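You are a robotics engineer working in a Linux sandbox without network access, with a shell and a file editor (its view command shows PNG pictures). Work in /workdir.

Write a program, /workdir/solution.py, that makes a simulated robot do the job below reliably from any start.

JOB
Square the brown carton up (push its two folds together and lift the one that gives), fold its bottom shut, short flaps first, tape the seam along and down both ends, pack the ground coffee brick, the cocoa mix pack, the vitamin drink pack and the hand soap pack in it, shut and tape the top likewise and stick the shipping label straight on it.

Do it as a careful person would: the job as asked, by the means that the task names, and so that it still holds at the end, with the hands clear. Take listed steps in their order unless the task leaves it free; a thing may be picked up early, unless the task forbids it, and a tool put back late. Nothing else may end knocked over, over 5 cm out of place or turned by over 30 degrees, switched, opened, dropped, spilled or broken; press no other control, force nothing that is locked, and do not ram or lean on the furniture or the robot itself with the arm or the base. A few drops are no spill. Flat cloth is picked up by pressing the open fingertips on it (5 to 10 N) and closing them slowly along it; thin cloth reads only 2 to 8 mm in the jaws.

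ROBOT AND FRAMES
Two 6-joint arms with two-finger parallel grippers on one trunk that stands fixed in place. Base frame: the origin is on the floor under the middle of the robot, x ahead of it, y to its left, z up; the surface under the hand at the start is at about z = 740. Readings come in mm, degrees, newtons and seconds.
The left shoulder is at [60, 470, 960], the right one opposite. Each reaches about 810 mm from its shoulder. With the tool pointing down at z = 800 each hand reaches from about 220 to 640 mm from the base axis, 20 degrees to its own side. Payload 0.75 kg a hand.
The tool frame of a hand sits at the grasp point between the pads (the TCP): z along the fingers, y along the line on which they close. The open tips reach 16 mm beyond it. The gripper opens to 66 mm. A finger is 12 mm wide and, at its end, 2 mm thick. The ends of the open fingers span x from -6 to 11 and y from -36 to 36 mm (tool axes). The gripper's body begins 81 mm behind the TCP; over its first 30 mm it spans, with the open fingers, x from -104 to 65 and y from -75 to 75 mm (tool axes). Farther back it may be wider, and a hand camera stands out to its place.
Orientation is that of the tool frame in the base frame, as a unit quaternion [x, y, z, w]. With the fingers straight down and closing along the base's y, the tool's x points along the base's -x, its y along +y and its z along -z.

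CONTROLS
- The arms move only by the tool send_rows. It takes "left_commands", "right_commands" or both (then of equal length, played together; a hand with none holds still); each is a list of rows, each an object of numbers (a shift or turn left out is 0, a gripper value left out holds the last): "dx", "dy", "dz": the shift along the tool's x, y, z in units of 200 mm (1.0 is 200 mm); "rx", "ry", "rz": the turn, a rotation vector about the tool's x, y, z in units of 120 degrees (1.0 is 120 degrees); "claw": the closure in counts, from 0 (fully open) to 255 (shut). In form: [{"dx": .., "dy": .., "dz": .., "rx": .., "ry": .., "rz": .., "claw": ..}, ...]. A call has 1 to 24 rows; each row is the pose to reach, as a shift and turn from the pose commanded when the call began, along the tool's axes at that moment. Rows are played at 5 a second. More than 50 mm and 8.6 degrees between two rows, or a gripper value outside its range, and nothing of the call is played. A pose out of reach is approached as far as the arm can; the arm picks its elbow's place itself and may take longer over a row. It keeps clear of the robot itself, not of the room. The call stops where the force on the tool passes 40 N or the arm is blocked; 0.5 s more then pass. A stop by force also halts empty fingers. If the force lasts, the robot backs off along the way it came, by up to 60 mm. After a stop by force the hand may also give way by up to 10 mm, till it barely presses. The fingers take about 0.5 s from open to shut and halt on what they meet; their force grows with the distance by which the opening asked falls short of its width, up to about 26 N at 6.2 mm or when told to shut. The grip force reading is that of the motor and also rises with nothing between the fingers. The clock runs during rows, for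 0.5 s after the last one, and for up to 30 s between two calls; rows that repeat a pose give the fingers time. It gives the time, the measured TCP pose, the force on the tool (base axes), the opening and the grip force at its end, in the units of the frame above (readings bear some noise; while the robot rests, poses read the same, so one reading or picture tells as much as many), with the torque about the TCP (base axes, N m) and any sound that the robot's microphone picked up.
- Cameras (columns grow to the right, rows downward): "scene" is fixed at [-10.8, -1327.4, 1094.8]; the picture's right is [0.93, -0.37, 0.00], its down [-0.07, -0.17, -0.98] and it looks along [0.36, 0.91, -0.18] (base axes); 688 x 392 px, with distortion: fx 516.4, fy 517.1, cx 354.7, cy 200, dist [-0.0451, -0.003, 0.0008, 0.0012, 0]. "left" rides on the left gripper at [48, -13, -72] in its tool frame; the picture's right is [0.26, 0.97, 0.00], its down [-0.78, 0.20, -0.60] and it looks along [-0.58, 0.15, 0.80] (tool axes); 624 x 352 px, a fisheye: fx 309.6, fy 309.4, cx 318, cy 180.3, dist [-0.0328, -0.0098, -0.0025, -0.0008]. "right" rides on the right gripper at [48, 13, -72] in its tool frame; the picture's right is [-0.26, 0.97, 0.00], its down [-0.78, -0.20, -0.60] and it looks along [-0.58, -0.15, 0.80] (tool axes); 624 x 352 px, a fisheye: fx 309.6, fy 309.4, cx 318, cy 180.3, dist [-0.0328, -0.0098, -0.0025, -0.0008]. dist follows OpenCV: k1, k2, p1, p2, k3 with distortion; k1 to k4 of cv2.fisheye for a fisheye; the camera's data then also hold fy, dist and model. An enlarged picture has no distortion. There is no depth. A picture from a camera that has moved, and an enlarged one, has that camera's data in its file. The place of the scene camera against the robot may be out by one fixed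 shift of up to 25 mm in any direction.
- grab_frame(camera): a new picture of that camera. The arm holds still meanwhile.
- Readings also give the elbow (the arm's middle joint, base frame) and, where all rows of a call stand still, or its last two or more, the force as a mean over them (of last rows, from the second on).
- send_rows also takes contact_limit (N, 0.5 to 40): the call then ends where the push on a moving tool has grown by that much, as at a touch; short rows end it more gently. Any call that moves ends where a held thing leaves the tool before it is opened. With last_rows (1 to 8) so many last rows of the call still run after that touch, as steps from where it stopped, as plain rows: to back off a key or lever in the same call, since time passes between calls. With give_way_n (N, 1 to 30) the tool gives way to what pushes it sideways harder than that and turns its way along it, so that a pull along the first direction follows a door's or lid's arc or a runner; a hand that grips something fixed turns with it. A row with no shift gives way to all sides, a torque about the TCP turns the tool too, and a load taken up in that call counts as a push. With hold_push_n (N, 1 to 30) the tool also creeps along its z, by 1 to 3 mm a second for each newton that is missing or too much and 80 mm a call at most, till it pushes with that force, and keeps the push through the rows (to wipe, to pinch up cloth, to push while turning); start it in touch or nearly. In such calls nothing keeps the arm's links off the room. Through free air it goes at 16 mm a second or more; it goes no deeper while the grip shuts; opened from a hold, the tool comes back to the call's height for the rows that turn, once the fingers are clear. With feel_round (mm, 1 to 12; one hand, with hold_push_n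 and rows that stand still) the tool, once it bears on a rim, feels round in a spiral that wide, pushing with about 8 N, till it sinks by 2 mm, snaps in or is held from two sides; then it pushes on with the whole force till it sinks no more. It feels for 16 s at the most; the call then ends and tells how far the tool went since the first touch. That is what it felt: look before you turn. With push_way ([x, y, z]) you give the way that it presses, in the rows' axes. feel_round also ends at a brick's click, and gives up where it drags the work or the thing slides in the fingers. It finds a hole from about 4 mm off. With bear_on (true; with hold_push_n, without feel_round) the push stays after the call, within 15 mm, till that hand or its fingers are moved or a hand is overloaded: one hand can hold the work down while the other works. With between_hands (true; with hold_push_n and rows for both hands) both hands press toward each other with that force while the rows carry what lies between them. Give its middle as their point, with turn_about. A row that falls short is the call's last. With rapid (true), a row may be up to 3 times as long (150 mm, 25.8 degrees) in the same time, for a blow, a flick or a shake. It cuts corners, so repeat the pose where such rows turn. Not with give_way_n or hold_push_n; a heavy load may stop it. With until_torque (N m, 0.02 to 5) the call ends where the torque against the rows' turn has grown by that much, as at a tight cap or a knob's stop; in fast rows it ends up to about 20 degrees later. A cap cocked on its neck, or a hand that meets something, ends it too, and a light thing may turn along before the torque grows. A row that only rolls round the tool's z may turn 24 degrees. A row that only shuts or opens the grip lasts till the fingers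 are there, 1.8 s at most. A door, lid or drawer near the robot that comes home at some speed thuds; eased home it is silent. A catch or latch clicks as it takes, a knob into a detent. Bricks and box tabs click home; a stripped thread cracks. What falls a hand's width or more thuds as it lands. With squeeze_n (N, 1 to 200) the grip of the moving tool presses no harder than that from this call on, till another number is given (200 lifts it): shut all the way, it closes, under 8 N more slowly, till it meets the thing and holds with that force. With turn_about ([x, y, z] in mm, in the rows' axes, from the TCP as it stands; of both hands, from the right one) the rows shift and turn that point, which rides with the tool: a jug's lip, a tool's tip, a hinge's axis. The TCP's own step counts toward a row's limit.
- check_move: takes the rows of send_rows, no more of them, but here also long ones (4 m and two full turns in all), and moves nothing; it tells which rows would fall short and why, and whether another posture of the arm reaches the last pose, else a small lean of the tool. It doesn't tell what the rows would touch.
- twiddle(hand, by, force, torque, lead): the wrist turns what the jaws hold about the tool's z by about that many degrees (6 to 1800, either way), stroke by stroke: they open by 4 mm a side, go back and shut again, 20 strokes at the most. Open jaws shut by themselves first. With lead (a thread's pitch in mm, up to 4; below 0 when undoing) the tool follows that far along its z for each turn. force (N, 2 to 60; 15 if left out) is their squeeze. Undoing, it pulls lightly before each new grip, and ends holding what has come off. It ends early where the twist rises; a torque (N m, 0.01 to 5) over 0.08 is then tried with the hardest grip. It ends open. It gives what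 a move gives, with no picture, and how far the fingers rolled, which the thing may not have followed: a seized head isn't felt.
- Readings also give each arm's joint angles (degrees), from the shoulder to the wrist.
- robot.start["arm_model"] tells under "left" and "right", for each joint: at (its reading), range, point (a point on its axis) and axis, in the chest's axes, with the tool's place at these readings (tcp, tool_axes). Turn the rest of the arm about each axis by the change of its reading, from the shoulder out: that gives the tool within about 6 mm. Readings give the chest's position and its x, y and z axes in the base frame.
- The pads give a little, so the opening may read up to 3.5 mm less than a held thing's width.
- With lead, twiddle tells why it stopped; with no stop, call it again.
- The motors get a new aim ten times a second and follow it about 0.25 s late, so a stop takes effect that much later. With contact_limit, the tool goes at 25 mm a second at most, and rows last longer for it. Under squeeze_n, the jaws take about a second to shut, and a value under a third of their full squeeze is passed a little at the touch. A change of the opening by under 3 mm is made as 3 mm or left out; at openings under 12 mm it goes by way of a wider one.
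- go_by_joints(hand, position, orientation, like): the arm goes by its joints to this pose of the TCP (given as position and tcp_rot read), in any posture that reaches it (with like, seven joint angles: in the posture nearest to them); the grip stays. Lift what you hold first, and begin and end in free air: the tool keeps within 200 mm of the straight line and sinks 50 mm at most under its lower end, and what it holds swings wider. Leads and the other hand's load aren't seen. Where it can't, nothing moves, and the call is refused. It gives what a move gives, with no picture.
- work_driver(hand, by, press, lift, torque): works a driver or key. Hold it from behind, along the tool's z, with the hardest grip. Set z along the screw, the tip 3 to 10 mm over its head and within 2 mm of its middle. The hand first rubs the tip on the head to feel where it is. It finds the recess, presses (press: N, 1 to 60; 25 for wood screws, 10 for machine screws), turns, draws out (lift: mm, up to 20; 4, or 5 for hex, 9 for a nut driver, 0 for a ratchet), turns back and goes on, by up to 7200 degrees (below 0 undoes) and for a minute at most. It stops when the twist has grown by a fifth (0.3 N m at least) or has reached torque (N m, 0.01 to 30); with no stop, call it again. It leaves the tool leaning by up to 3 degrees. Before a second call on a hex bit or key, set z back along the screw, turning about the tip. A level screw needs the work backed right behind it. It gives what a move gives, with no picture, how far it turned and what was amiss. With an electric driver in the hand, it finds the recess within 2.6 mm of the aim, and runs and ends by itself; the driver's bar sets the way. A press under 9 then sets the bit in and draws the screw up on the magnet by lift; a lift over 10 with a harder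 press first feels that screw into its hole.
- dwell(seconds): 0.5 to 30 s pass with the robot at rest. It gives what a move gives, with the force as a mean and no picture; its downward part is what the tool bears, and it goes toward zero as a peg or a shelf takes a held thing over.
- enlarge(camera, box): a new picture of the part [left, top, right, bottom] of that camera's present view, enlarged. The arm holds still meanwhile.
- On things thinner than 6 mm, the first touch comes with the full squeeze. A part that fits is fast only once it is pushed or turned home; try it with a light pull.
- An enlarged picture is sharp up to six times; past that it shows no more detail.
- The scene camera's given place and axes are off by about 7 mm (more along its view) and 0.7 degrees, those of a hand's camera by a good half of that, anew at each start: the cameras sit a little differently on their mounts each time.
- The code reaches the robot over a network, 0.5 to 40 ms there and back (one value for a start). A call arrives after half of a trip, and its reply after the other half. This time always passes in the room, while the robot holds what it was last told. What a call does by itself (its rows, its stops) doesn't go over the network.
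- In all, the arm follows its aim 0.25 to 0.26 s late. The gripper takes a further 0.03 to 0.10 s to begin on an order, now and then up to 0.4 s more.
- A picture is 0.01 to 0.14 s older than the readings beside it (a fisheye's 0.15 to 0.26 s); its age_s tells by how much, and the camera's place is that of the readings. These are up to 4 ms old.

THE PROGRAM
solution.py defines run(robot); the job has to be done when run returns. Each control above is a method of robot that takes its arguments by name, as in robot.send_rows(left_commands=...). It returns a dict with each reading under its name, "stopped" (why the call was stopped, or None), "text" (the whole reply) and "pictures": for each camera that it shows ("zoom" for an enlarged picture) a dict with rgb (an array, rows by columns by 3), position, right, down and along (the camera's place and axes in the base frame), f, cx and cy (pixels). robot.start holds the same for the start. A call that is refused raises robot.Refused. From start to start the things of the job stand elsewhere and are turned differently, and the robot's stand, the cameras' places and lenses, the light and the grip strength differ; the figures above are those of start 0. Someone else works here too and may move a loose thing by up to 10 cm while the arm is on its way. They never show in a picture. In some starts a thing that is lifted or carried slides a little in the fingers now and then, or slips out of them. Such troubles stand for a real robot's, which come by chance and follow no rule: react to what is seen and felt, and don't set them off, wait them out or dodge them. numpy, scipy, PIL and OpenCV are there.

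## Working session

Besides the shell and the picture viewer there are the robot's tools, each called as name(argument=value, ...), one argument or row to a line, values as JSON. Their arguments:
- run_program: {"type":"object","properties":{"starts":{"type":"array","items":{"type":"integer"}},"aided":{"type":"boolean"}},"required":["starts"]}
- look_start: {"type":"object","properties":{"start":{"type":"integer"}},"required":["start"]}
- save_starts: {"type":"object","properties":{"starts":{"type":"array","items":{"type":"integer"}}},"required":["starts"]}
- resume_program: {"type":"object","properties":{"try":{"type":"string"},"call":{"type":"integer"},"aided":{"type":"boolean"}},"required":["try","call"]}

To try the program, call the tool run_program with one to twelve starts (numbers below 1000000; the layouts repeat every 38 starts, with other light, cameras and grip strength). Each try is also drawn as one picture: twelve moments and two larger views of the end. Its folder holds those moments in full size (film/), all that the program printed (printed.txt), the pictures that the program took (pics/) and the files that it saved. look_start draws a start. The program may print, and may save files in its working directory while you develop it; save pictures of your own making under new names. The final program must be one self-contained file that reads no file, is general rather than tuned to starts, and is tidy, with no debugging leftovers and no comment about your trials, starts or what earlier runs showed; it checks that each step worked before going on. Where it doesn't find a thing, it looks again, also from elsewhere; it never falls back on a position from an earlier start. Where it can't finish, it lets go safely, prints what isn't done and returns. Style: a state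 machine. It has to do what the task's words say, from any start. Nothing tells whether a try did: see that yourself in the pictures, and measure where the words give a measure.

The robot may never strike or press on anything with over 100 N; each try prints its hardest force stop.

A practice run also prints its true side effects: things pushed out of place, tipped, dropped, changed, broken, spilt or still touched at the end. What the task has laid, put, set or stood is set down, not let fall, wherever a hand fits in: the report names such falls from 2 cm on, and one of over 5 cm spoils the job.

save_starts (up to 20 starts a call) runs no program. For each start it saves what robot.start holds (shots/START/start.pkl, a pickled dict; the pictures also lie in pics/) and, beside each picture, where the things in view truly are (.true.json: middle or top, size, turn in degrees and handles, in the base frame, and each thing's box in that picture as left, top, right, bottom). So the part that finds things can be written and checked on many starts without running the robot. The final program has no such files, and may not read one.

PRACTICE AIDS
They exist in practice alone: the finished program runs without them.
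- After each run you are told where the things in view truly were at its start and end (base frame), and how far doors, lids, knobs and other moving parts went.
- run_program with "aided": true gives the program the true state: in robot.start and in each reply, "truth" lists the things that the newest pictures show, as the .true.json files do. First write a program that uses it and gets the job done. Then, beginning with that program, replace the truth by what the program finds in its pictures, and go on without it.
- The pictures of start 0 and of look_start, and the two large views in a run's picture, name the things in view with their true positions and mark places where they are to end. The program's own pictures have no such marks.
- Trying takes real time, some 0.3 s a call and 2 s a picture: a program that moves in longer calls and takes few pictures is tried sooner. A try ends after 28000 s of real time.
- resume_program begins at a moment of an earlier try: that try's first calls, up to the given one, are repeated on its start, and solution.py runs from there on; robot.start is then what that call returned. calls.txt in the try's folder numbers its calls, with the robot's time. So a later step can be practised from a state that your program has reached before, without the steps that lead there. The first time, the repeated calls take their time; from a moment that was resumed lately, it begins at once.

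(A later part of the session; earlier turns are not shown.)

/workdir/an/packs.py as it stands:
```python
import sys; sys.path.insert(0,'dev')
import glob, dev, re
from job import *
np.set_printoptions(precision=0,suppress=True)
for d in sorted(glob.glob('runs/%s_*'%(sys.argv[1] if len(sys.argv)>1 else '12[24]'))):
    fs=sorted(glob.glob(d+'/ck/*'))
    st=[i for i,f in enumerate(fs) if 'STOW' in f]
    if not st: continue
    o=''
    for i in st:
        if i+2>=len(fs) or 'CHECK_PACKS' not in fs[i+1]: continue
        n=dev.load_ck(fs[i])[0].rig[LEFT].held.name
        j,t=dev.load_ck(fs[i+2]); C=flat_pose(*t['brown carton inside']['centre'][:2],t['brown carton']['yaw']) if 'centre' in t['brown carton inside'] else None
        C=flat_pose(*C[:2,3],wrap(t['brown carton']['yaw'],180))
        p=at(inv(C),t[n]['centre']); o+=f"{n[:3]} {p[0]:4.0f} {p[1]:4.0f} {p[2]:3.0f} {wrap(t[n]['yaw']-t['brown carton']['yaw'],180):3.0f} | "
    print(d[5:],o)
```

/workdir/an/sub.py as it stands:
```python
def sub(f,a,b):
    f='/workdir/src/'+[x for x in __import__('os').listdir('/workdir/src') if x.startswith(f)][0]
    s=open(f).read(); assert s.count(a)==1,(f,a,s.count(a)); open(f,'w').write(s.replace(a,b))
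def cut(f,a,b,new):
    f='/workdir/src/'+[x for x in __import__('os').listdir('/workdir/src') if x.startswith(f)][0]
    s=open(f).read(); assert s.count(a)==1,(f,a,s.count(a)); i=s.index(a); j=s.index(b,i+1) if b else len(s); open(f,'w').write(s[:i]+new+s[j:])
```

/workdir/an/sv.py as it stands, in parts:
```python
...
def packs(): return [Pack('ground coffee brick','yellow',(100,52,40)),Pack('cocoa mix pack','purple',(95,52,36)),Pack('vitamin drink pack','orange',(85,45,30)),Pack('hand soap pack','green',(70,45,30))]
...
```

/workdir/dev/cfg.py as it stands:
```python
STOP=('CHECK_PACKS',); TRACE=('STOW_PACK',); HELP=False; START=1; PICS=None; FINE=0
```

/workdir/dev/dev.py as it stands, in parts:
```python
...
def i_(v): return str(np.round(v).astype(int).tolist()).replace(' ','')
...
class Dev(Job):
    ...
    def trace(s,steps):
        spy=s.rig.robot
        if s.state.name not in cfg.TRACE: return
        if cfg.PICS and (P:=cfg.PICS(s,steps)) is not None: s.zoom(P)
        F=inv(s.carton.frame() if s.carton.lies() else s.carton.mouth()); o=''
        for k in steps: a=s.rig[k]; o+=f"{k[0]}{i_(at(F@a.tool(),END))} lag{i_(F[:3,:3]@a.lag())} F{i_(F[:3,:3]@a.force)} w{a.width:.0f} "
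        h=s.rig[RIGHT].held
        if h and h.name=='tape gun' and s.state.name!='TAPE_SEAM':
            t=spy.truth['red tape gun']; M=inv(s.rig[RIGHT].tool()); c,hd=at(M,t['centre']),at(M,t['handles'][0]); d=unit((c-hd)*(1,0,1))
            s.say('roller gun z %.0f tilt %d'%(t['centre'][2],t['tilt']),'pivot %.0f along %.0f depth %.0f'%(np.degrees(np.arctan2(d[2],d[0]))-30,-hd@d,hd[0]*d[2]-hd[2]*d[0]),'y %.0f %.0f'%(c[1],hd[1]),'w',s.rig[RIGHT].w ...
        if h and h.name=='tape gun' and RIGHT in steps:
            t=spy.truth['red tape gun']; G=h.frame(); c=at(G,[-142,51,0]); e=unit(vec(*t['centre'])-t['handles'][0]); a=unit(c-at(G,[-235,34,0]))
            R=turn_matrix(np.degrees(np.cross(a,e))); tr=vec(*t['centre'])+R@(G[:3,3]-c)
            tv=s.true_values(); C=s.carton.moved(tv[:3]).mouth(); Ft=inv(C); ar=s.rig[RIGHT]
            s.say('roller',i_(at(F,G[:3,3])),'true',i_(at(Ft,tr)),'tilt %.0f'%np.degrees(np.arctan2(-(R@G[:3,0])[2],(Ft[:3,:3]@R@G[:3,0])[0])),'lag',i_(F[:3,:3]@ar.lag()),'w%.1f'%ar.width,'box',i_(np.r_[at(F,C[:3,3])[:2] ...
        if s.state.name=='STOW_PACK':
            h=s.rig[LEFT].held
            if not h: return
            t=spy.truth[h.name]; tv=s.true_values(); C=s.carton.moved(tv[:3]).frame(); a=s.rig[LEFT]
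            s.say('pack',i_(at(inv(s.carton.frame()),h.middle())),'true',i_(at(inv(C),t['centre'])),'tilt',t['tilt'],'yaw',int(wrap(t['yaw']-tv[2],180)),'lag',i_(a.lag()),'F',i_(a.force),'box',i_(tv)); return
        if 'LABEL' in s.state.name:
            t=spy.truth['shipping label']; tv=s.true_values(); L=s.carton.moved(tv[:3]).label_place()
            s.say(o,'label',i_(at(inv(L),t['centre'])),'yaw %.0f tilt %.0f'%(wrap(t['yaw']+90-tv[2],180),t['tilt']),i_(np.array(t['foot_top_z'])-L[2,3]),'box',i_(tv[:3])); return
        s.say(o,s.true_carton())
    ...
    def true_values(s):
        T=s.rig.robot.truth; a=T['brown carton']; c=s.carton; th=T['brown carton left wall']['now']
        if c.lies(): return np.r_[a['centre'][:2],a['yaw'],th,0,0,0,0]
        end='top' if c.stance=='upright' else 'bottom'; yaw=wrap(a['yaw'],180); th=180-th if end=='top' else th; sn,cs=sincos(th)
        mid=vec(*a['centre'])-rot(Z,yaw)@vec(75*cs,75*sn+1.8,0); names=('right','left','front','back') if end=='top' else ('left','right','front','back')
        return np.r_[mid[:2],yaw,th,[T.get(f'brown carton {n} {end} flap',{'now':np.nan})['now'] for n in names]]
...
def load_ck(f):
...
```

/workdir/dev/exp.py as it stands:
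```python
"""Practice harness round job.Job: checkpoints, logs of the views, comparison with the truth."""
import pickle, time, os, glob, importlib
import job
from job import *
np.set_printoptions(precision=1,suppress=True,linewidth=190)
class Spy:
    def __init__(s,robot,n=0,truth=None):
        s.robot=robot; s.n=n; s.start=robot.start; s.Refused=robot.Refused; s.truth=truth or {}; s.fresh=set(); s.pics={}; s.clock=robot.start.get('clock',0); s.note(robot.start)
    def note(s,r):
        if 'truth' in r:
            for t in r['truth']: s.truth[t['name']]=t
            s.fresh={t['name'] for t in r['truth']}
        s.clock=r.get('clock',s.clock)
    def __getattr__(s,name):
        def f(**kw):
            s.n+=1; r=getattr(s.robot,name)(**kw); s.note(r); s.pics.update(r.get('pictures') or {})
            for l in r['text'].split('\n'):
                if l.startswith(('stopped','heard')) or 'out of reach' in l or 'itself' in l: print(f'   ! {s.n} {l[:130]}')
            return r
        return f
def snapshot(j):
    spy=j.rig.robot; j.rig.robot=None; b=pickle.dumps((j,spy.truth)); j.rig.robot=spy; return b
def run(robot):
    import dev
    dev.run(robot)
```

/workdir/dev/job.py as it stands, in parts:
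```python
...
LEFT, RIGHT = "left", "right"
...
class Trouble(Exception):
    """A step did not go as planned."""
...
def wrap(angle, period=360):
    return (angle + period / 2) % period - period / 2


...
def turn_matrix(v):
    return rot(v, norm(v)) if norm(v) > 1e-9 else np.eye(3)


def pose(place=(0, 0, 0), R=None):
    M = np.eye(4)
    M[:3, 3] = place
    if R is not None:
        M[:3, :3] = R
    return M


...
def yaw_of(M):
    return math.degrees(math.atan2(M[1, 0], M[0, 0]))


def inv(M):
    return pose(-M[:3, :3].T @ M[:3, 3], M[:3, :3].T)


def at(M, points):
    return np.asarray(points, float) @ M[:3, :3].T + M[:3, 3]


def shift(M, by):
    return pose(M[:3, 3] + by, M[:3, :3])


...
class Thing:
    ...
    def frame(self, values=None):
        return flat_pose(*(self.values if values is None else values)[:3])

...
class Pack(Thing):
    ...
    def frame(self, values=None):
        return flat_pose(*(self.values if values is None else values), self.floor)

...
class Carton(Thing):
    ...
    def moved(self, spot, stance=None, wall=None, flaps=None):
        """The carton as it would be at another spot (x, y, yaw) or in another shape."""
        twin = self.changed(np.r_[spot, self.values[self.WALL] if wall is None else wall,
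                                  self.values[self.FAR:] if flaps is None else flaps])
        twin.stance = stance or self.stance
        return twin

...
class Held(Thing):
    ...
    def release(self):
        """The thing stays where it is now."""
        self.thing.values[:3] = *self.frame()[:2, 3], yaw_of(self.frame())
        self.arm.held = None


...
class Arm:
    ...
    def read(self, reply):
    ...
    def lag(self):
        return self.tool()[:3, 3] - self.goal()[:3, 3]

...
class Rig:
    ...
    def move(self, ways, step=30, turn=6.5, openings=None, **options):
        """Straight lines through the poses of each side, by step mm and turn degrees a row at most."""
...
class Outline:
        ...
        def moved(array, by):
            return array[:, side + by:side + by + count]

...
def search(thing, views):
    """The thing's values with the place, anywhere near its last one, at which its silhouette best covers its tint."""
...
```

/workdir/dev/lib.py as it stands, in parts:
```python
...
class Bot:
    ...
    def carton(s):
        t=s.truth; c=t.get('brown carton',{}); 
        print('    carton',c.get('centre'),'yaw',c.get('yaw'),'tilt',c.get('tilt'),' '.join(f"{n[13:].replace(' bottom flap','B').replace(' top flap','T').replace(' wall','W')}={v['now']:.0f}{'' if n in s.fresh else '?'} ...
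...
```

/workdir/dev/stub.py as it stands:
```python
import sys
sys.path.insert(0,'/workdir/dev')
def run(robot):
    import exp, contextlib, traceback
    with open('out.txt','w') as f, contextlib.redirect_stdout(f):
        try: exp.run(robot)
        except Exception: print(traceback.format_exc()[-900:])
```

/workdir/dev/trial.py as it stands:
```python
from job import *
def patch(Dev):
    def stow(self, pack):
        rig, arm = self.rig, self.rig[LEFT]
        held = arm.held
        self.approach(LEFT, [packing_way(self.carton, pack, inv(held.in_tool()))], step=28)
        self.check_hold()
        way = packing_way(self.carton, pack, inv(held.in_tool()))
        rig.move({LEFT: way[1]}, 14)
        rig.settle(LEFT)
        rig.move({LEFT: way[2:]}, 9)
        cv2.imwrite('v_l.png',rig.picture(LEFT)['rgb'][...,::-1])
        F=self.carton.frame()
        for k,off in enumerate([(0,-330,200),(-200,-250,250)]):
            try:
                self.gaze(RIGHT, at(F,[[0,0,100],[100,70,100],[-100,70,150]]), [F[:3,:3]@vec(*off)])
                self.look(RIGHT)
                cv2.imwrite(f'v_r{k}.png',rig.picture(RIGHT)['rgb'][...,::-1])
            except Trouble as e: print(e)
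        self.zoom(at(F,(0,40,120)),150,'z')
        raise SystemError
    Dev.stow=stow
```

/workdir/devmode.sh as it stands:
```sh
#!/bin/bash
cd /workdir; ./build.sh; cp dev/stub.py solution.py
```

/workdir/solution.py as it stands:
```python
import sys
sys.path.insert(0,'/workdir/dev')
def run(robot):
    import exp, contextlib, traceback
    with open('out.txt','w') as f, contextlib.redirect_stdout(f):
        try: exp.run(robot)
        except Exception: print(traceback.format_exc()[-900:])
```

```bash
cd /workdir; python3 - <<'E'
import re
s=open('an/packs.py').read()
a=s.index("j,t=dev.load_ck(fs[i+2]);"); b=s.index("        p=at(inv(C)")
s=s[:a]+"j,t=dev.load_ck(fs[i+2]); j.rig.robot=type('R',(),dict(truth=t)); C=j.carton.moved(j.true_values()[:3]).frame()\n"+s[b:]
open('an/packs.py','w').write(s)
E
python3 an/packs.py
```

```text
122_start49 gro   50  -34  27   1 | coc  -54   38  25   1 | vit   53   41  22   0 | han  -52  -31  22   1 | 
122_start50 gro   52  -37  27   0 | coc  -51   38  25   2 | vit   49   37  22   1 | han  -48  -39  22  -1 | 
122_start51 gro   48  -29  27  -1 | coc  -52   37  25   2 | vit   48   34  22   2 | han  -50  -36  22   0 | 
122_start52 gro   49  -31  27  -1 | coc  -51   38  25   2 | vit   51   37  22   1 | han  -46  -35  22   0 | 
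122_start53 gro   49  -37  27   2 | coc  -52   36  25   2 | vit   50   35  22   1 | han  -48  -39  22   1 | 
122_start54 gro   53  -38  27   0 | coc  -52   39  25   1 | vit   48   35  22   1 | han  -53  -37  22   0 | 
122_start55 gro   50  -36  27   0 | coc  -51   34  25   0 | vit   49   37  22  -1 | han  -50  -37  22   0 | 
122_start56 gro   49  -33  27   0 | coc  -52   35  25   2 | vit   51   35  22   1 | han  -48  -39  22   0 | 
124_start57 gro   49  -32  27   0 | coc  -53   38  25   1 | vit   50   37  22   1 | han  -52  -36  22   0 | 
124_start76 gro   50  -38  27   0 | coc  -55   36  25   2 | vit   43   36  22   2 | han  -44  -38  22   1 | 
124_start77 gro   49  -29  27   0 | coc  -54   36  25   0 | vit   49   36  22   2 | han  -47  -38  22  -1 | 
124_start78 gro   48  -35  27   1 | coc  -50   36  25   1 | vit   51   34  22   0 | han  -47  -38  22  -1 | 
124_start79 gro   51  -37  27   0 | coc  -52   33  25   1 | vit   51   35  22   0 | han  -47  -35  22  -1 | 
124_start80 gro   51  -37  27   1 | coc  -51   36  25   2 | vit   50   37  22   1 | han  -48  -35  22  -1 | 
124_start81 gro   51  -35  27   0 | coc  -53   40  25   0 | vit   50   38  22   0 | han  -46  -36  22   1 | 
124_start82 gro   53  -37  27   1 | coc  -54   35  25   1 | vit   51   36  22  -1 | han  -47  -39  22  -1 | 
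```

```bash
cd /workdir; echo "" > dev/trial.py; python3 - <<'E'
import sys; sys.path.insert(0,'an')
from sub import *
sub('h','''        rig.move({LEFT: way[2:]}, 9)
        held.release()
''','''        rig.move({LEFT: way[2:]}, 9)
        print("   lag stow", arm.lag().round()) #DEV
        if arm.lag()[2] > 4:    # a finger has come down on the next pack
            way[-1] = shift(way[-1], 6 * pack.quarter[1] * self.carton.frame()[:3, 1])
            rig.move({LEFT: way[-1]}, 3)
            print("   lag stow", arm.lag().round()) #DEV
        if arm.lag()[2] > 25:
            rig.move({LEFT: way[1::-1]}, 14)
            raise Trouble(f"the {pack.name} does not go down into the carton")
        held.release()
''')
E
./devmode.sh
```

```text
2876 dev/job.py
```

resume_program(
  try="124_start77",
  call=515,
  aided=true,
)

```text
start 77: the program ran to its end; ended at 937 s after 19 calls; force stops 0; side effects: none; picture: runs/127_start77/film.png
truly, at the start (base frame, mm): brown carton middle [376.0, -158.0, 742.0], turned -96.0 degrees; ground coffee brick middle [384.0, 50.0, 760.0], turned -168.0 degrees; brown carton inside top [331.0, -153.0, 818.0], turned -96.0 degrees; cocoa mix pack middle [295.0, 154.0, 758.0], turned 106.0 degrees; vitamin drink pack middle [415.0, 155.0, 755.0], turned 139.0 degrees; hand soap pack middle [520.0, 242.0, 755.0], turned 55.0 degrees; shipping label middle [534.0, 83.0, 815.0], turned -103.0 degrees; brown carton left wall middle [379.0, -123.0, 748.0], turned to 2.0 degrees (shut 90.0, open 0.0); brown carton left bottom flap middle [295.0, -114.0, 748.0], turned to 0.0 degrees (shut 90.0, open 0.0); brown carton front bottom flap middle [287.0, -148.0, 742.0], turned to 0.0 degrees (shut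 90.0, open 0.0); brown carton left top flap middle [464.0, -132.0, 748.0], turned to 0.0 degrees (shut 90.0, open 0.0); brown carton back wall middle [360.0, -307.0, 751.0], turned to 178.0 degrees (shut 90.0, open 0.0); brown carton front top flap middle [464.0, -167.0, 742.0], turned to 0.0 degrees (shut 90.0, open 0.0); brown carton back bottom flap middle [272.0, -298.0, 751.0], turned to 0.0 degrees (shut 90.0, open 0.0); brown carton back top flap middle [448.0, -316.0, 751.0], turned to 0.0 degrees (shut 90.0, open 0.0); label feeder middle [560.0, 78.0, 777.0], turned -103.0 degrees
truly, at the end (base frame, mm): brown carton middle [346.0, 124.0, 792.0], turned -9.0 degrees; ground coffee brick middle [382.0, 7.0, 767.0], turned -9.0 degrees; brown carton inside top [334.0, 48.0, 748.0], turned -9.0 degrees; vitamin drink pack middle [394.0, 83.0, 762.0], turned -9.0 degrees; hand soap pack middle [520.0, 242.0, 755.0], turned 55.0 degrees; shipping label middle [534.0, 83.0, 815.0], turned -103.0 degrees; brown carton front top flap middle [349.0, 144.0, 875.0], turned to -31.7 degrees (shut 90.0, open 0.0); red tape gun middle [518.0, -566.0, 769.0], turned -1.0 degrees; brown carton back top flap middle [326.0, -50.0, 874.0], turned to -35.2 degrees (shut 90.0, open 0.0); brown carton right top flap middle [448.0, 31.0, 877.0], turned to -0.0 degrees (shut 90.0, open 0.0); brown carton left top flap middle [227.0, 65.0, 877.0], turned to 0.0 degrees (shut 90.0, open 0.0)
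truly, parts that move: brown carton left wall turns from 90 (shut) to 0 (open) degrees: 2 at the start, 2 to 87.4 on the way, 87.4 at the end; brown carton left bottom flap turns from 90 (shut) to 0 (open) degrees: 0 at the start, 0 to 89.9 on the way, 89.8 at the end; brown carton front bottom flap turns from 90 (shut) to 0 (open) degrees: 0 at the start, 0 to 90.2 on the way, 90.2 at the end; brown carton left top flap turns from 90 (shut) to 0 (open) degrees: 0 at the start, 0 to 0 on the way, 0 at the end; brown carton back wall turns from 90 (shut) to 0 (open) degrees: 178 at the start, 92.6 to 178 on the way, 92.6 at the end; brown carton front top flap turns from 90 (shut) to 0 (open) degrees: 0 at the start, -31.8 to 0 on the way, -31.7 at the end; brown carton back bottom flap turns from 90 (shut) to 0 (open) degrees: 0 at the start, 0 to 89.9 on the way, 89.9 at the end; brown carton back top flap turns from 90 (shut) to 0 (open) degrees: 0 at the start, -35.3 to 0 on the way, -35.2 at the end
```

```bash
cd /workdir; cat runs/127_start77/out.txt | cut -c1-200 | tail -8
```

```text
  525 pack [50,34,210] true [47,33,210] tilt 6 yaw 0 lag [0,0,0] F [-1,-1,1] box [336,48,-9,93,0,0,-32,-35]
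  527 see vitami 35/47 [-2,1,-1,1,0,1] by [-2,1,-1,1,0,1] err[1,2,0]
  528 pack [51,14,121] true [51,14,121] tilt 11 yaw 1 lag [1,0,-1] F [-3,5,-1] box [336,48,-9,93,0,0,-32,-35]
  529 pack [50,30,43] true [49,31,41] tilt 17 yaw 0 lag [0,-2,7] F [-3,2,14] box [337,48,-9,93,0,0,-32,-35]
   lag stow [-0. -2.  7.]
  530 pack [50,39,37] true [49,39,35] tilt 17 yaw 0 lag [0,0,1] F [3,-5,-2] box [337,48,-9,93,0,0,-32,-35]
   lag stow [0. 0. 1.]
534 t=937 CHECK_PACKS
```

```bash
cd /workdir; sed -n '/FETCH_GUN/,/CHECK_TAPE/p' runs/124_start82/out.txt | cut -c1-170 | head -75; grep -n "TAPE_WAY\b" -A3 src/e_ways.py | head; grep -n "def gun_at" -A10 src/e_ways.py; grep -n "GUN_GRIP =" -B2 -A3 src/*.py
```

```text
285 t=496 FETCH_GUN
  291 insp 0.68 uptur [356,-83,-13,87,90,90,90,90] err [3,-4,0,-1,0,0,0,0] 
  294 see tape g 62/69 [676,-687,9] by [-1,-7,-1] err[-1,-2,0]
  297 see tape g 73/87 [676,-688,9] by [0,-1,0] err[-1,-4,0]
   slide 6 -7
306 t=524 TAPE_SEAM
   refit [1.5 0.1]
  309 roller [252,-112,129] true [281,-110,115] tilt 99 lag [156,-298,-35] w21.8 box [-4,1,0,66]
  310 roller [122,-33,168] true [129,1,176] tilt 75 lag [-17,-73,134] w21.8 box [-4,1,0,66]
  311 roller [136,4,37] true [134,40,38] tilt 80 lag [-1,2,5] w21.8 box [-4,1,0,66]
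   slide 5 -6
  314 roller [135,4,37] true [133,40,38] tilt 80 lag [-1,2,5] w21.8 box [-4,1,0,66]
  315 roller [135,-2,29] true [134,33,29] tilt 80 lag [1,-1,-3] w21.8 box [-4,1,0,66]
  316 roller [136,-1,31] true [136,35,31] tilt 80 lag [1,-1,-1] w21.8 box [-4,1,0,66]
   aim -33.0
  319 roller [137,0,33] true [138,4,32] tilt 80 lag [2,-1,1] w21.8 box [-4,1,0,66]
   aim -1.0
  322 roller [147,-2,-49] true [146,1,-50] tilt 85 lag [2,-2,-1] w21.8 box [-4,1,0,66]
  323 roller [145,1,-48] true [145,5,-49] tilt 85 lag [0,0,0] w21.8 box [-4,1,0,66]
   ! 324 heard: rip
  324 roller [100,-2,-48] true [125,-1,-54] tilt 85 lag [2,-2,1] w23.9 box [-4,1,0,66]
   ! 325 heard: rip
  325 roller [99,0,-7] true [127,2,-13] tilt 85 lag [3,-2,2] w23.9 box [-4,1,0,66]
   ! 326 heard: rip
  326 roller [99,-3,-47] true [125,-2,-52] tilt 86 lag [4,-2,0] w23.9 box [-4,1,0,66]
   ! 327 heard: rip
  327 roller [100,-2,-5] true [127,-1,-12] tilt 85 lag [3,-3,4] w23.9 box [-4,1,0,66]
  328 roller [109,5,34] true [111,6,30] tilt 83 lag [-5,5,-1] w21.8 box [-4,1,0,66]
  329 roller [103,2,34] true [105,2,30] tilt 82 lag [0,2,-2] w21.8 box [-4,1,0,66]
   aim 2.0
  332 roller [89,0,28] true [89,1,24] tilt 83 lag [0,2,-3] w21.8 box [-4,1,0,66]
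  333 roller [89,2,21] true [90,3,16] tilt 82 lag [0,3,-3] w21.8 box [-4,1,0,66]
  334 roller [90,2,17] true [91,4,13] tilt 81 lag [0,3,-1] w21.8 box [-4,1,0,66]
  335 roller [90,3,16] true [90,4,13] tilt 81 lag [-1,2,4] w21.8 box [-4,1,0,66]
   ! 336 heard: rip
  336 roller [72,0,13] true [74,2,13] tilt 81 lag [1,0,3] w21.8 box [-4,1,0,66]
   ! 337 heard: rip
  337 roller [98,3,13] true [95,4,13] tilt 83 lag [-3,2,3] w21.8 box [-4,1,0,66]
   ! 338 heard: rip
  338 roller [66,2,13] true [66,3,13] tilt 81 lag [-1,0,3] w21.8 box [-4,1,0,66]
  339 l[-66,8,49] lag[1,2,1] F[0,0,-2] w66  T[374,-3,866] yaw 167 tilt 90 bB90 bT4 fB90 fT-3 lB90 lW87 rB90
  340 l[7,120,60] lag[-14,64,32] F[-4,2,0] w0  T[374,-3,866] yaw 167 tilt 90 bB90 bT4 fB90 fT-2 lB90 lW87 rB90
  341 l[20,55,33] lag[0,2,3] F[-6,4,0] w0  T[374,-3,866] yaw 167 tilt 90 bB90 bT4 fB90 fT-2 lB90 lW87 rB90
  342 l[17,55,3] lag[-2,3,0] F[1,1,22] w0  T[374,-7,866] yaw 167 tilt 90 bB90 bT4 fB90 fT-4 lB90 lW87 rB90
   ! 343 heard: rip, rip, rip, rip
  343 roller [-120,-1,10] true [-122,2,9] tilt 69 lag [-4,-2,2] w21.8 box [-3,0,0,66]
  344 roller [-134,0,5] true [-135,2,4] tilt 67 lag [-3,1,-3] w21.8 box [-3,0,0,66]
  345 roller [-141,1,-3] true [-142,3,-4] tilt 42 lag [-2,1,2] w21.8 box [-3,0,0,66]
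   ! 346 heard: rip
  346 roller [-117,0,-1] true [-125,-4,-7] tilt 42 lag [1,1,1] w22.4 box [-3,0,0,66]
  347 roller [-138,3,-3] true [-147,-1,-10] tilt 43 lag [-1,2,1] w22.4 box [-3,0,0,66]
  348 roller [-139,0,-10] true [-145,-5,-17] tilt 29 lag [-1,0,0] w22.4 box [-3,0,0,66]
   ! 349 heard: rip
  349 roller [-113,-1,-4] true [-125,-7,-19] tilt 31 lag [2,1,2] w23.1 box [-3,0,0,66]
  350 roller [-113,0,-42] true [-126,-5,-57] tilt 31 lag [3,1,1] w23.1 box [-3,0,0,66]
  351 roller [-110,-1,1] true [-125,-4,-17] tilt 32 lag [4,2,-1] w23.1 box [-3,0,0,66]
  352 roller [-110,-1,-42] true [-125,-6,-60] tilt 33 lag [5,1,0] w23.1 box [-3,0,0,66]
  353 roller [-140,3,-44] true [-156,-2,-62] tilt 33 lag [-1,2,1] w23.4 box [-3,0,0,66]
  354 roller [-139,1,-12] true [-154,15,-30] tilt 33 lag [-2,2,-2] w23.1 box [-3,0,0,66]
  355 roller [-110,-1,-6] true [-125,10,-24] tilt 32 lag [4,2,0] w23.4 box [-3,0,0,66]
  356 roller [-109,-3,-42] true [-124,1,-61] tilt 33 lag [6,0,0] w23.4 box [-3,0,0,66]
  357 roller [-108,-1,2] true [-124,1,-19] tilt 32 lag [6,1,0] w23.4 box [-3,0,0,66]
  358 roller [-108,-3,-41] true [-125,0,-62] tilt 33 lag [7,1,1] w23.4 box [-3,0,0,66]
  359 roller [-111,1,-45] true [-135,3,-54] tilt 62 lag [4,2,1] w23.4 box [-3,0,0,66]
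   ! 360 heard: snap
  360 roller [-152,3,81] true [-173,8,69] tilt 57 lag [-2,2,1] w23.4 box [-3,0,0,66]
  361 l[20,78,67] lag[0,0,3] F[1,-1,-3] w0  T[375,-3,866] yaw 167 tilt 90 bB90 bT4 fB90 fT-1 lB90 lW87 rB90
  362 l[-31,476,139] lag[0,1,-2] F[5,1,1] w0  T[375,-3,866] yaw 167 tilt 90 bB90 bT4 fB90 fT-1 lB90 lW87 rB90
362 t=627 PUT_GUN_BACK
   slide 10 -8
  376 see tape g 55/73 [673,-688,7] by [2,4,2] err[0,-2,0]
376 t=652 CHECK_TAPE
401 t=692 FETCH_GUN
  407 insp 0.62 uptur [356,-91,-13,87,90,90,90,90] err [3,-5,0,0,0,0,0,0] 
  410 see tape g 53/70 [672,-688,7] by [1,6,2] err[-1,-2,0]
127:TAPE_WAY = ((135, 32, 80), (145, 5, 85), (145, -48, 85), (120, 35, 82), (0, 13, 77), (-130, 13, 66), (-125, -50, 36))
128-
129-
130-def gun_at(carton, along, height, tilt):
130:def gun_at(carton, along, height, tilt):
131-    """The gun's pose with its roller on the seam's line and its handle raised by tilt from the near side."""
132-    return carton.mouth() @ pose((along, 0, height), rot(Y, tilt) @ rot(X, 90))
133-
134-
135-def tail_grip(place, facing, raised, lean, lift=0):
136-    """The hand's pose on the tail of a gun that is raised from its place about its head, and pivots in the jaws.
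137-
138-    The hand leans toward the tail's side. With facing 1 its camera is on the head's side, with -1 on the other.
139-    """
140-    heading, head = unit(place[:3, 0] * (1, 1, 0)), np.r_[at(place, (5, 34, 0))[:2], TABLE]
src/e_ways.py-121-
src/e_ways.py-122-
src/e_ways.py:123:GUN_GRIP = pose((-182, 34, -10), leant(-X, 30, X))
src/e_ways.py-124-TAIL, HANGING = vec(-262, 34, 0), 305   # where the gun is taken to turn it over, and how far that is lifted
src/e_ways.py-125-HANDLE_DEPTH = 68    # how far the top of the held gun's handle lies below the hand's camera
src/e_ways.py-126-ROLLER = 13     # how high the roller's middle is over the carton's mouth while it rolls on the flaps
```

```bash
cd /workdir; cat > an/near.py <<'E'
import sys,glob,re
for d in sorted(glob.glob('runs/%s'%sys.argv[1])):
    L=open(d+'/out.txt').read().split('\n'); on=False; row=[]; rip=''
    for l in L:
        if re.match(r'\d+ t=\d+ ',l):
            if row: print(d[9:],' '.join(row)); row=[]
            on=False
        if 'heard' in l: rip='R'*l.count('rip')+'S'*l.count('snap')
        m=re.search(r'roller \[(.*?)\] true \[(.*?)\] tilt (-?\d+) lag \[(.*?)\] w([\d.]+)',l)
        if m:
            t=eval(m[2]); r=eval(m[1])
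            if t[0]<-100:
                if -131<t[0] and t[2]<12 or rip: row.append(f'{rip}({t[0]},{t[1]},{t[2]}|{m[3]}|{float(m[5])%10:.1f})')
            rip=''
E
python3 an/near.py '124_start8*'; python3 an/near.py '124_start[57][79]'
```

```text
start80 RRR(-122,-3,8|70|1.8) R(-126,-3,-10|41|2.6) (-126,-7,-19|30|2.9) RR(-125,-7,-54|31|2.9) RR(-125,-6,-17|31|2.9) R(-127,-7,-57|32|3.3) S(-133,-4,-53|61|3.3)
start80 RRR(-117,0,9|68|1.8) R(-126,1,-2|40|2.2) (-126,-2,-18|40|2.9) RRRS(-127,-5,-53|41|3.3) (-127,-3,-15|41|3.3) RRRSS(-127,-2,-55|42|3.3) S(-170,1,67|56|3.3)
start81 RRRR(-120,-2,6|70|1.8) R(-124,-8,-9|42|2.6) R(-125,-11,-22|32|3.1) R(-127,-13,-60|33|3.1) R(-127,-15,-20|33|3.5) R(-127,-15,-61|33|3.5) S(-135,-10,-52|62|3.5)
start81 RR(-117,-1,10|70|1.8) R(-125,-1,0|41|2.3) (-126,-9,-19|31|3.1) RRS(-126,-11,-55|32|3.1) RRS(-128,-13,-18|33|3.3) RRS(-128,-16,-56|33|3.3) S(-135,-10,-51|62|3.5)
start82 RRRR(-122,2,9|69|1.8) R(-125,-4,-7|42|2.4) R(-125,-7,-19|31|3.1) (-126,-5,-57|31|3.1) (-125,-4,-17|32|3.1) (-125,-6,-60|33|3.1) (-125,10,-24|32|3.4) (-124,1,-61|33|3.4) (-124,1,-19|32|3.4) (-125,0,-62|33|3.4) S(-173,8,69|57|3.4)
start82 RRR(-119,-5,8|69|1.8) (-123,-7,3|40|2.1) R(-125,-11,-15|30|2.9) R(-125,-11,-52|31|3.1) (-127,-11,-14|33|3.4) (-126,-11,-55|33|3.4) R(-126,10,-20|32|3.1) (-126,8,-56|33|3.1) RR(-126,10,-16|33|3.4) R(-126,8,-57|33|3.4) S(-133,11,-50|62|3.4)
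start82 RRRR(-123,-4,4|70|1.8) R(-126,-1,-1|41|2.1) (-126,-6,-19|40|3.4) (-126,-6,-54|41|3.4) (-129,-7,-16|41|3.4) (-128,-9,-56|41|3.4) (-127,14,-21|40|3.1) (-128,13,-55|41|3.1) (-127,16,-15|41|3.1) (-128,14,-57|41|3.1) S(-136,12,-55|62|3.4)
start82 RRS(-121,2,11|69|1.8) R(-121,0,5|39|2.1) (-128,-5,-17|39|3.4) (-126,-6,-52|39|3.4) RRRSS(-127,-5,-11|39|3.4) (-128,-7,-54|40|3.4) S(-133,-3,-50|62|3.4)
start57 RRRR(-110,3,12|68|1.8) (-130,0,5|67|1.8) (-124,-6,-14|43|3.0) R(-125,-13,-26|33|3.8) R(-127,-16,-62|34|3.8) (-126,-17,-24|34|3.8) R(-127,-18,-65|35|4.1) S(-141,-13,-56|64|4.1)
start57 RRRR(-120,3,8|69|1.8) (-123,7,2|39|1.8) R(-126,0,-17|29|2.7) RRS(-126,0,-54|31|3.0) RS(-128,-1,-17|32|3.2) RRS(-128,-1,-57|33|3.2) S(-133,2,-52|61|3.2)
start77 RRR(-114,2,12|68|1.8) R(-125,-6,-8|41|2.4) R(-126,-9,-20|30|2.8) R(-125,-12,-56|31|3.1) R(-126,-15,-16|31|3.1) RR(-126,-16,-56|32|3.1) S(-133,-12,-52|61|3.1)
start77 RR(-122,2,5|70|1.8) (-120,5,5|37|1.8) R(-126,-7,-17|37|3.1) RRS(-127,-8,-54|39|3.1) RRS(-127,-10,-14|39|3.1) RRS(-127,-14,-56|39|3.5) S(-134,-8,-52|61|3.5)
start79 RRR(-120,1,9|69|1.8) (-125,1,-8|42|2.2) R(-126,-1,-21|31|3.0) R(-125,-4,-58|32|3.0) (-125,-2,-14|32|3.0) RR(-125,-3,-58|32|3.0) S(-132,-2,-51|62|3.0)
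start79 RRRR(-121,1,7|69|2.0) R(-126,10,-13|43|2.5) R(-125,4,-27|37|3.5) RRS(-126,0,-62|38|3.5) RS(-126,1,-22|38|3.5) RRS(-126,-4,-65|39|3.5) S(-140,2,-57|63|3.5)
```

```bash
cd /workdir; sed -i 's/row.append(f.*$/row.append(f"{rip}({r[0]},{t[2]}|{eval(m[4])[0]})")/' an/near.py; python3 an/near.py '12[24]_start*' | cut -c1-200
```

```text
start49 RRR(-112,12|-1) (-134,2|-2) R(-122,-10|-2) R(-117,-19|0) R(-115,-57|2) R(-113,-15|3) R(-114,-57|3) S(-115,-52|2)
start49 RR(-120,6|-3) R(-120,-8|-1) R(-112,-21|2) (-112,-56|3) (-109,-18|5) (-110,-59|6) S(-116,-54|1)
start50 RRRR(-119,7|-3) R(-120,-6|-1) (-116,-15|0) R(-115,-50|1) RR(-113,-12|3) RR(-113,-52|3) S(-116,-52|3)
start50 R(-119,9|-2) (-117,4|0) R(-116,-10|-1) R(-115,-48|2) R(-113,-11|4) RR(-113,-51|4) S(-115,-53|3)
start51 RRRR(-117,11|-2) (-117,-12|0) R(-116,-22|-1) R(-114,-61|2) R(-113,-24|3) R(-113,-64|4) S(-115,-55|1)
start51 RRR(-119,10|-3) (-119,4|-3) R(-116,-13|0) RRS(-114,-51|3) RRS(-112,-14|4) RRRS(-111,-52|5) S(-115,-52|2)
start52 S(-119,14|-1) R(-108,13|6) (-109,5|5) (-111,2|-4) R(-103,10|9) RR(-108,-30|6) S(-114,-36|4)
start52 RRRR(-119,8|-3) R(-120,-8|-1) (-115,-18|0) R(-114,-55|2) R(-112,-15|4) RR(-113,-55|3) S(-113,-52|3)
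start52 RRR(-118,10|-2) R(-120,0|-2) (-112,-16|2) R(-112,-53|4) (-109,-14|6) RRS(-110,-54|6) S(-111,-53|5)
start53 RRR(-120,8|-3) (-120,3|-5) R(-113,-17|2) RR(-112,-55|4) (-110,-17|5) (-110,-55|6) S(-112,-50|2)
start53 RRR(-120,10|-3) (-134,8|-3) (-121,5|-3) R(-118,-16|-3) RRS(-117,-53|1) RRS(-115,-15|2) RRRS(-115,-55|2) S(-117,-51|1)
start54 RRR(-116,12|-1) (-133,5|-1) R(-113,-11|4) R(-113,-20|2) (-111,-57|4) S(-112,-49|4)
start54 RRRR(-121,6|-4) (-114,-16|4) R(-113,-32|3) R(-112,-66|5) R(-112,-26|4) (-111,-67|6) S(-116,-57|1)
start54 RRR(-119,9|-2) (-118,3|-1) R(-110,-18|4) (-110,-56|6) RRRSS(-111,-15|5) R(-110,-54|6) S(-113,-51|4)
start55 RRRR(-117,8|-1) R(-118,1|-2) R(-113,-15|2) RR(-112,-53|4) R(-110,-13|5) RR(-110,-53|5) S(-112,-53|5)
start55 R(-129,12|-1) R(-118,-19|2) R(-114,-33|2) (-112,-69|5) S(-117,-59|1)
start56 RRR(-121,8|-3) R(-119,-8|-1) (-116,-15|-1) R(-116,-53|1) RR(-113,-15|3) R(-113,-56|3) S(-113,-52|1)
start56 RR(-121,1|-4) R(-119,-8|0) (-113,-16|0) RRS(-112,-53|2) RS(-110,-16|4) RRS(-109,-55|5) S(-114,-52|2)
start57 RRRR(-111,12|0) (-133,5|-1) (-116,-14|2) R(-113,-26|2) R(-112,-62|4) (-110,-24|5) R(-110,-65|6) S(-115,-56|1)
start57 RRRR(-117,8|-1) (-118,2|-2) R(-114,-17|1) RRS(-113,-54|3) RS(-109,-17|6) RRS(-110,-57|7) S(-111,-52|5)
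start76 RRRR(-119,8|-2) (-118,8|-1) R(-115,4|-2) (-115,4|-9) R(-110,-11|4) R(-110,-46|6) RR(-109,-7|7) RR(-109,-46|6) S(-111,-48|6)
start76 RRRR(-117,10|-1) R(-119,-9|1) R(-107,-22|6) R(-107,-58|7) R(-106,-18|8) RS(-106,-57|7)
start77 RRR(-114,12|-1) R(-118,-8|0) R(-115,-20|0) R(-113,-56|3) R(-112,-16|4) RR(-112,-56|4) S(-113,-52|2)
start77 RR(-120,5|-3) (-118,5|-3) R(-112,-17|2) RRS(-111,-54|4) RRS(-109,-14|5) RRS(-109,-56|6) S(-112,-52|3)
start78 RRRR(-119,8|-2) (-118,4|-2) R(-114,-14|2) R(-114,-51|3) RR(-111,-13|5) R(-111,-52|5) S(-112,-51|3)
start78 RRRR(-120,7|-3) R(-119,-9|-1) (-114,-19|1) RRS(-113,-54|3) RRS(-110,-15|5) RRS(-111,-57|5) S(-115,-53|2)
start79 RRR(-119,9|-3) (-116,-8|2) R(-113,-21|3) R(-112,-58|4) (-111,-14|5) RR(-111,-58|5) S(-111,-51|5)
start79 RRRR(-119,7|-3) R(-117,-13|1) R(-112,-27|2) RRS(-111,-62|4) RS(-111,-22|4) RRS(-111,-65|5) S(-115,-57|1)
start80 RRR(-119,8|-2) R(-117,-10|1) (-113,-19|1) RR(-113,-54|3) RR(-111,-17|4) R(-111,-57|5) S(-113,-53|3)
start80 RRR(-115,9|-2) R(-118,-2|-1) (-110,-18|3) RRRS(-109,-53|5) (-107,-15|6) RRRSS(-107,-55|7) S(-147,67|1)
start81 RRRR(-119,6|-1) R(-117,-9|1) R(-113,-22|2) R(-111,-60|5) R(-111,-20|5) R(-110,-61|6) S(-112,-52|3)
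start81 RR(-116,10|0) R(-118,0|-1) (-112,-19|3) RRS(-111,-55|5) RRS(-109,-18|7) RRS(-109,-56|7) S(-111,-51|5)
start82 RRRR(-120,9|-4) R(-117,-7|1) R(-113,-19|2) (-113,-57|3) (-110,-17|4) (-110,-60|5) (-110,-24|4) (-109,-61|6) (-108,-19|6) (-108,-62|7) S(-152,69|-2)
start82 RRR(-118,8|-3) (-117,3|0) R(-112,-15|3) R(-111,-52|5) (-109,-14|6) (-109,-55|7) R(-110,-20|4) (-110,-56|6) RR(-109,-16|6) R(-109,-57|6) S(-111,-50|4)
start82 RRRR(-120,4|-3) R(-119,-1|-1) (-110,-19|4) (-110,-54|5) (-108,-16|6) (-108,-56|6) (-111,-21|3) (-111,-55|5) (-110,-15|5) (-109,-57|6) S(-115,-55|2)
start82 RRS(-118,11|-2) R(-114,5|2) (-108,-17|5) (-108,-52|7) RRRSS(-108,-11|7) (-107,-54|8) S(-110,-50|6)
```

```bash
cd /workdir; cat > /tmp/a.py <<'E'
import sys; sys.path.insert(0,'dev')
import glob, dev
from job import *
fs=sorted(glob.glob('runs/124_start82/ck/*'))
print([f.split('/')[-1][:-4] for f in fs if 'TAPE' in f or 'GUN' in f])
for f in fs:
    if 'PUT_GUN' in f or 'TAPE_SEAM' in f:
        j,t=dev.load_ck(f); g=t['red tape gun']; print(f[-28:],{k:v for k,v in g.items() if k not in('name','box')}, j.rig[RIGHT].held and j.rig[RIGHT].held.values.round(1))
E
python3 /tmp/a.py; grep -n "class Gun" -A32 src/b_things.py; grep -n "class Held" -A45 src/b_things.py
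```

```text
['0285_FETCH_GUN_t496', '0306_TAPE_SEAM_t524', '0362_PUT_GUN_BACK_t627', '0376_CHECK_TAPE_t652', '0401_FETCH_GUN_t692', '0422_TAPE_SEAM_t718', '0478_PUT_GUN_BACK_t821', '0492_CHECK_TAPE_t846', '0816_FETCH_GUN_t1404', '0837_TAPE_SEAM_t1431', '0894_PUT_GUN_BACK_t1533', '0907_CHECK_TAPE_t1556', '0929_FETCH_GUN_t1594', '0952_TAPE_SEAM_t1622', '1002_PUT_GUN_BACK_t1710', '1016_CHECK_TAPE_t1734']
2/ck/0306_TAPE_SEAM_t524.pkl {'centre': [535.0, -655.0, 946.0], 'size': [307.0, 125.0, 58.0], 'yaw': 9.0, 'tilt': 19, 'foot_top_z': [868.0, 1023.0], 'handles': [[450.0, -685.0, 976.0]]} [3.4 0.  2.  0.  0.  0. ]
k/0362_PUT_GUN_BACK_t627.pkl {'centre': [151.0, -28.0, 1134.0], 'size': [307.0, 125.0, 58.0], 'yaw': -9.0, 'tilt': 95, 'foot_top_z': [969.0, 1299.0], 'handles': [[87.0, -16.0, 1203.0]]} [  5.3   0.    4.2   0.  -10.9   0. ]
2/ck/0422_TAPE_SEAM_t718.pkl {'centre': [533.0, -650.0, 947.0], 'size': [307.0, 125.0, 58.0], 'yaw': 7.0, 'tilt': 18, 'foot_top_z': [871.0, 1023.0], 'handles': [[447.0, -677.0, 976.0]]} [3.7 0.  2.1 0.  0.  0. ]
k/0478_PUT_GUN_BACK_t821.pkl {'centre': [156.0, -37.0, 1139.0], 'size': [307.0, 125.0, 58.0], 'yaw': -3.0, 'tilt': 95, 'foot_top_z': [975.0, 1303.0], 'handles': [[90.0, -30.0, 1207.0]]} [  5.3   0.    4.    0.  -11.5   0. ]
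/ck/0837_TAPE_SEAM_t1431.pkl {'centre': [531.0, -653.0, 948.0], 'size': [307.0, 125.0, 58.0], 'yaw': 6.0, 'tilt': 19, 'foot_top_z': [870.0, 1025.0], 'handles': [[445.0, -680.0, 978.0]]} [3.9 0.  2.2 0.  0.  0. ]
/0894_PUT_GUN_BACK_t1533.pkl {'centre': [159.0, -13.0, 1063.0], 'size': [307.0, 125.0, 58.0], 'yaw': -6.0, 'tilt': 95, 'foot_top_z': [898.0, 1227.0], 'handles': [[94.0, -3.0, 1131.0]]} [  4.3   0.    2.8   0.  -11.2   0. ]
/ck/0952_TAPE_SEAM_t1622.pkl {'centre': [530.0, -653.0, 945.0], 'size': [307.0, 125.0, 58.0], 'yaw': 7.0, 'tilt': 20, 'foot_top_z': [865.0, 1024.0], 'handles': [[445.0, -680.0, 976.0]]} [3.5 0.  2.  0.  0.  0. ]
/1002_PUT_GUN_BACK_t1710.pkl {'centre': [164.0, -26.0, 1067.0], 'size': [307.0, 125.0, 58.0], 'yaw': -15.0, 'tilt': 90, 'foot_top_z': [905.0, 1229.0], 'handles': [[100.0, -8.0, 1135.0]]} [  4.4   0.    3.1   0.  -19.1   0. ]
126:class Gun(Thing):
127-    """The tape gun. Its frame is in the roller's middle, with x from the handle toward the roller.
128-
129-    It lies on its side plate. Overturned, it has the plate on top, which hides most of the roll's red hub.
130-    """
131-
132-    name, tint, top = "tape gun", "red", TABLE + 52
133-    hand, squeeze, grasp, opening = RIGHT, FULL_SQUEEZE, (16, 27), 48
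134-    weight, centre, pivot, hover = 4.1, vec(-125, 48, 0), -22, 190
135-
136-    def __init__(self):
137-        super().__init__(0, 0, 0)
138-        self.marks = None   # how its handle showed when the jaws had shut on it
139-
140-    def frame(self, values=None):
141-        M = flat_pose(*(self.values if values is None else values), TABLE + 29)
142-        return M @ pose(7 * Z, rot(Y, -3.7) @ rot(X, 180)) if self.overturned else M
143-
144-    def parts(self, values):
145-        M = self.frame(values)
146-        roll = M @ pose((-104, 60, 0))
147-        return [part(roll, span(76), span(76), (-24, -22) if self.overturned else (22, 24), "disc", self.tint),
148-                part(M, (-293, -165), (22.5, 44.5), span(16), "solid", self.tint),
149-                part(roll, span(100), span(100), span(44)),
150-                part(M, (-50, 11), (-11, 30), span(56)),
151-                part(M, (-187, -60), (17, 78), (-30, -22))]
152-
153-
154-class Carton(Thing):
155-    """The carton. Its values: x, y, yaw, the angle between its walls, and the inward angles of the four upper flaps.
156-
157-    Lying, its frame is under the front wall's middle, with x toward the fold that gives and y toward the top
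158-    flaps. Standing, it is under the carton's middle, with x along the seam, away from the robot.
239:class Held(Thing):
240-    """A thing in a hand. Its values are the shift and turn, in the tool's frame, by which it has slid."""
241-
242-    def __init__(self, thing, arm, taken):
243-        super().__init__(*np.zeros(6))
244-        self.thing, self.arm, self.taken, self.name, self.tint = thing, arm, taken, thing.name, thing.tint
245-
246-    def in_tool(self, values=None):
247-        values = self.values if values is None else values
248-        return pose(values[:3], turn_matrix(values[3:])) @ self.taken
249-
250-    def frame(self, values=None):
251-        return self.arm.tool() @ self.in_tool(values)
252-
253-    def hand_for(self, M):
254-        """The tool pose that brings the thing's frame to M."""
255-        return M @ inv(self.in_tool())
256-
257-    def parts(self, values):
258-        M = self.frame(values) @ inv(self.thing.frame())
259-        return [p._replace(place=M @ p.place) for p in self.thing.parts(self.thing.values)]
260-
261-    def swept_boxes(self):
262-        """Its boxes as it is held, and as it may come to hang."""
263-        return self.boxes() + self.boxes(np.r_[self.values[:4], self.thing.pivot, self.values[5]])
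264-
265-    def doubt(self):
266-        return vec(8, 2, 8, 3, 10, 3)
267-
268-    def release(self):
269-        """The thing stays where it is now."""
270-        self.thing.values[:3] = *self.frame()[:2, 3], yaw_of(self.frame())
271-        self.arm.held = None
```

```bash
cd /workdir; python3 - <<'E'
s=open('dev/dev.py').read()
s=s.replace("""R=turn_matrix(np.degrees(np.cross(a,e))); tr=vec(*t['centre'])+R@(G[:3,3]-c)
""","""R=turn_matrix(np.degrees(np.cross(a,e))); tr0=vec(*t['centre'])+R@(G[:3,3]-c)
            rl=min(np.arange(-25,25,.5),key=lambda r:abs(np.degrees(np.arccos((rot(e,r)@R@G[:3,2])[2]))-t['tilt'])+abs(r)*.02+abs(wrap(yaw_of(pose(R=rot(e,r)@R@G[:3,:3]))-t['yaw']))*.3*abs((R@G[:3,0])[:2]@(R@G[:3,0])[:2]))
            R=rot(e,rl)@R; tr=vec(*t['centre'])+R@(G[:3,3]-c)
""")
s=s.replace("""'w%.1f'%ar.width,'box',""","""'w%.1f'%ar.width,'roll',rl,'axis',i_(57*(Ft[:3,:3]@R@G[:3,2])[::2]),'box',""")
open('dev/dev.py','w').write(s)
E
echo "STOP=('PUT_GUN_BACK',); TRACE=('TAPE_SEAM',); HELP=False; START=6; PICS=None; FINE=0" > dev/cfg.py
```

```text
(no output)
```

resume_program(
  try="124_start82",
  call=306,
  aided=true,
)

```text
start 82: the program ran to its end; ended at 625 s after 54 calls; force stops 0; side effects: wj gun is still touched; picture: runs/128_start82/film.png
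truly, at the start (base frame, mm): brown carton middle [450.0, -263.0, 742.0], turned -78.0 degrees; ground coffee brick middle [326.0, -60.0, 760.0], turned 19.0 degrees; brown carton inside top [406.0, -272.0, 818.0], turned -78.0 degrees; cocoa mix pack middle [316.0, 46.0, 758.0], turned -158.0 degrees; vitamin drink pack middle [435.0, 65.0, 755.0], turned 141.0 degrees; hand soap pack middle [317.0, 169.0, 755.0], turned 8.0 degrees; shipping label middle [589.0, -33.0, 815.0], turned -122.0 degrees; brown carton left bottom flap middle [359.0, -246.0, 748.0], turned to 0.0 degrees (shut 90.0, open 0.0); brown carton front bottom flap middle [363.0, -281.0, 742.0], turned to 0.0 degrees (shut 90.0, open 0.0); brown carton left wall middle [442.0, -228.0, 748.0], turned to 2.0 degrees (shut 90.0, open 0.0); brown carton left top flap middle [525.0, -211.0, 748.0], turned to 0.0 degrees (shut 90.0, open 0.0); brown carton back bottom flap middle [394.0, -428.0, 751.0], turned to 0.0 degrees (shut 90.0, open 0.0); brown carton front top flap middle [536.0, -244.0, 742.0], turned to 0.0 degrees (shut 90.0, open 0.0); brown carton back wall middle [481.0, -409.0, 751.0], turned to 178.0 degrees (shut 90.0, open 0.0); brown carton right bottom flap middle [405.0, -461.0, 744.0], turned to -0.0 degrees (shut 90.0, open 0.0); brown carton right wall middle [488.0, -444.0, 744.0], turned to 2.0 degrees (shut 90.0, open 0.0)
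truly, at the end (base frame, mm): brown carton middle [375.0, -3.0, 866.0], turned 167.0 degrees; ground coffee brick middle [489.0, 198.0, 760.0], turned -179.0 degrees; brown carton inside top [358.0, -78.0, 911.0], turned 167.0 degrees; vitamin drink pack middle [291.0, 272.0, 755.0], turned -178.0 degrees; hand soap pack middle [531.0, 272.0, 755.0], turned 1.0 degrees; shipping label middle [589.0, -33.0, 815.0], turned -122.0 degrees; red tape gun middle [153.0, -32.0, 1136.0], turned -8.0 degrees; brown carton right bottom flap middle [283.0, -63.0, 913.0], turned to 90.0 degrees (shut 90.0, open 0.0); brown carton right wall middle [246.0, -53.0, 866.0], turned to 87.4 degrees (shut 90.0, open 0.0); brown carton back bottom flap middle [343.0, -114.0, 917.0], turned to 90.0 degrees (shut 90.0, open 0.0); brown carton front bottom flap middle [367.0, -41.0, 917.0], turned to 90.3 degrees (shut 90.0, open 0.0); brown carton back wall middle [335.0, -152.0, 866.0], turned to 92.6 degrees (shut 90.0, open 0.0); brown carton right top flap middle [246.0, -53.0, 782.0], turned to -0.0 degrees (shut 90.0, open 0.0)
truly, parts that move: brown carton left bottom flap turns from 90 (shut) to 0 (open) degrees: 0 at the start, 0 to 131.9 on the way, 90 at the end; brown carton front bottom flap turns from 90 (shut) to 0 (open) degrees: 0 at the start, -65.7 to 90.3 on the way, 90.3 at the end; brown carton left wall turns from 90 (shut) to 0 (open) degrees: 2 at the start, 2 to 135 on the way, 87.4 at the end; brown carton left top flap turns from 90 (shut) to 0 (open) degrees: 0 at the start, 0 to 0 on the way, 0 at the end; brown carton back bottom flap turns from 90 (shut) to 0 (open) degrees: 0 at the start, -67.2 to 90.7 on the way, 90 at the end; brown carton front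 top flap turns from 90 (shut) to 0 (open) degrees: 0 at the start, -5.7 to 1.4 on the way, -1.4 at the end; brown carton back wall turns from 90 (shut) to 0 (open) degrees: 178 at the start, 45 to 178 on the way, 92.6 at the end; brown carton right bottom flap turns from 90 (shut) to 0 (open) degrees: -0 at the start, -0 to 138.1 on the way, 90 at the end
```

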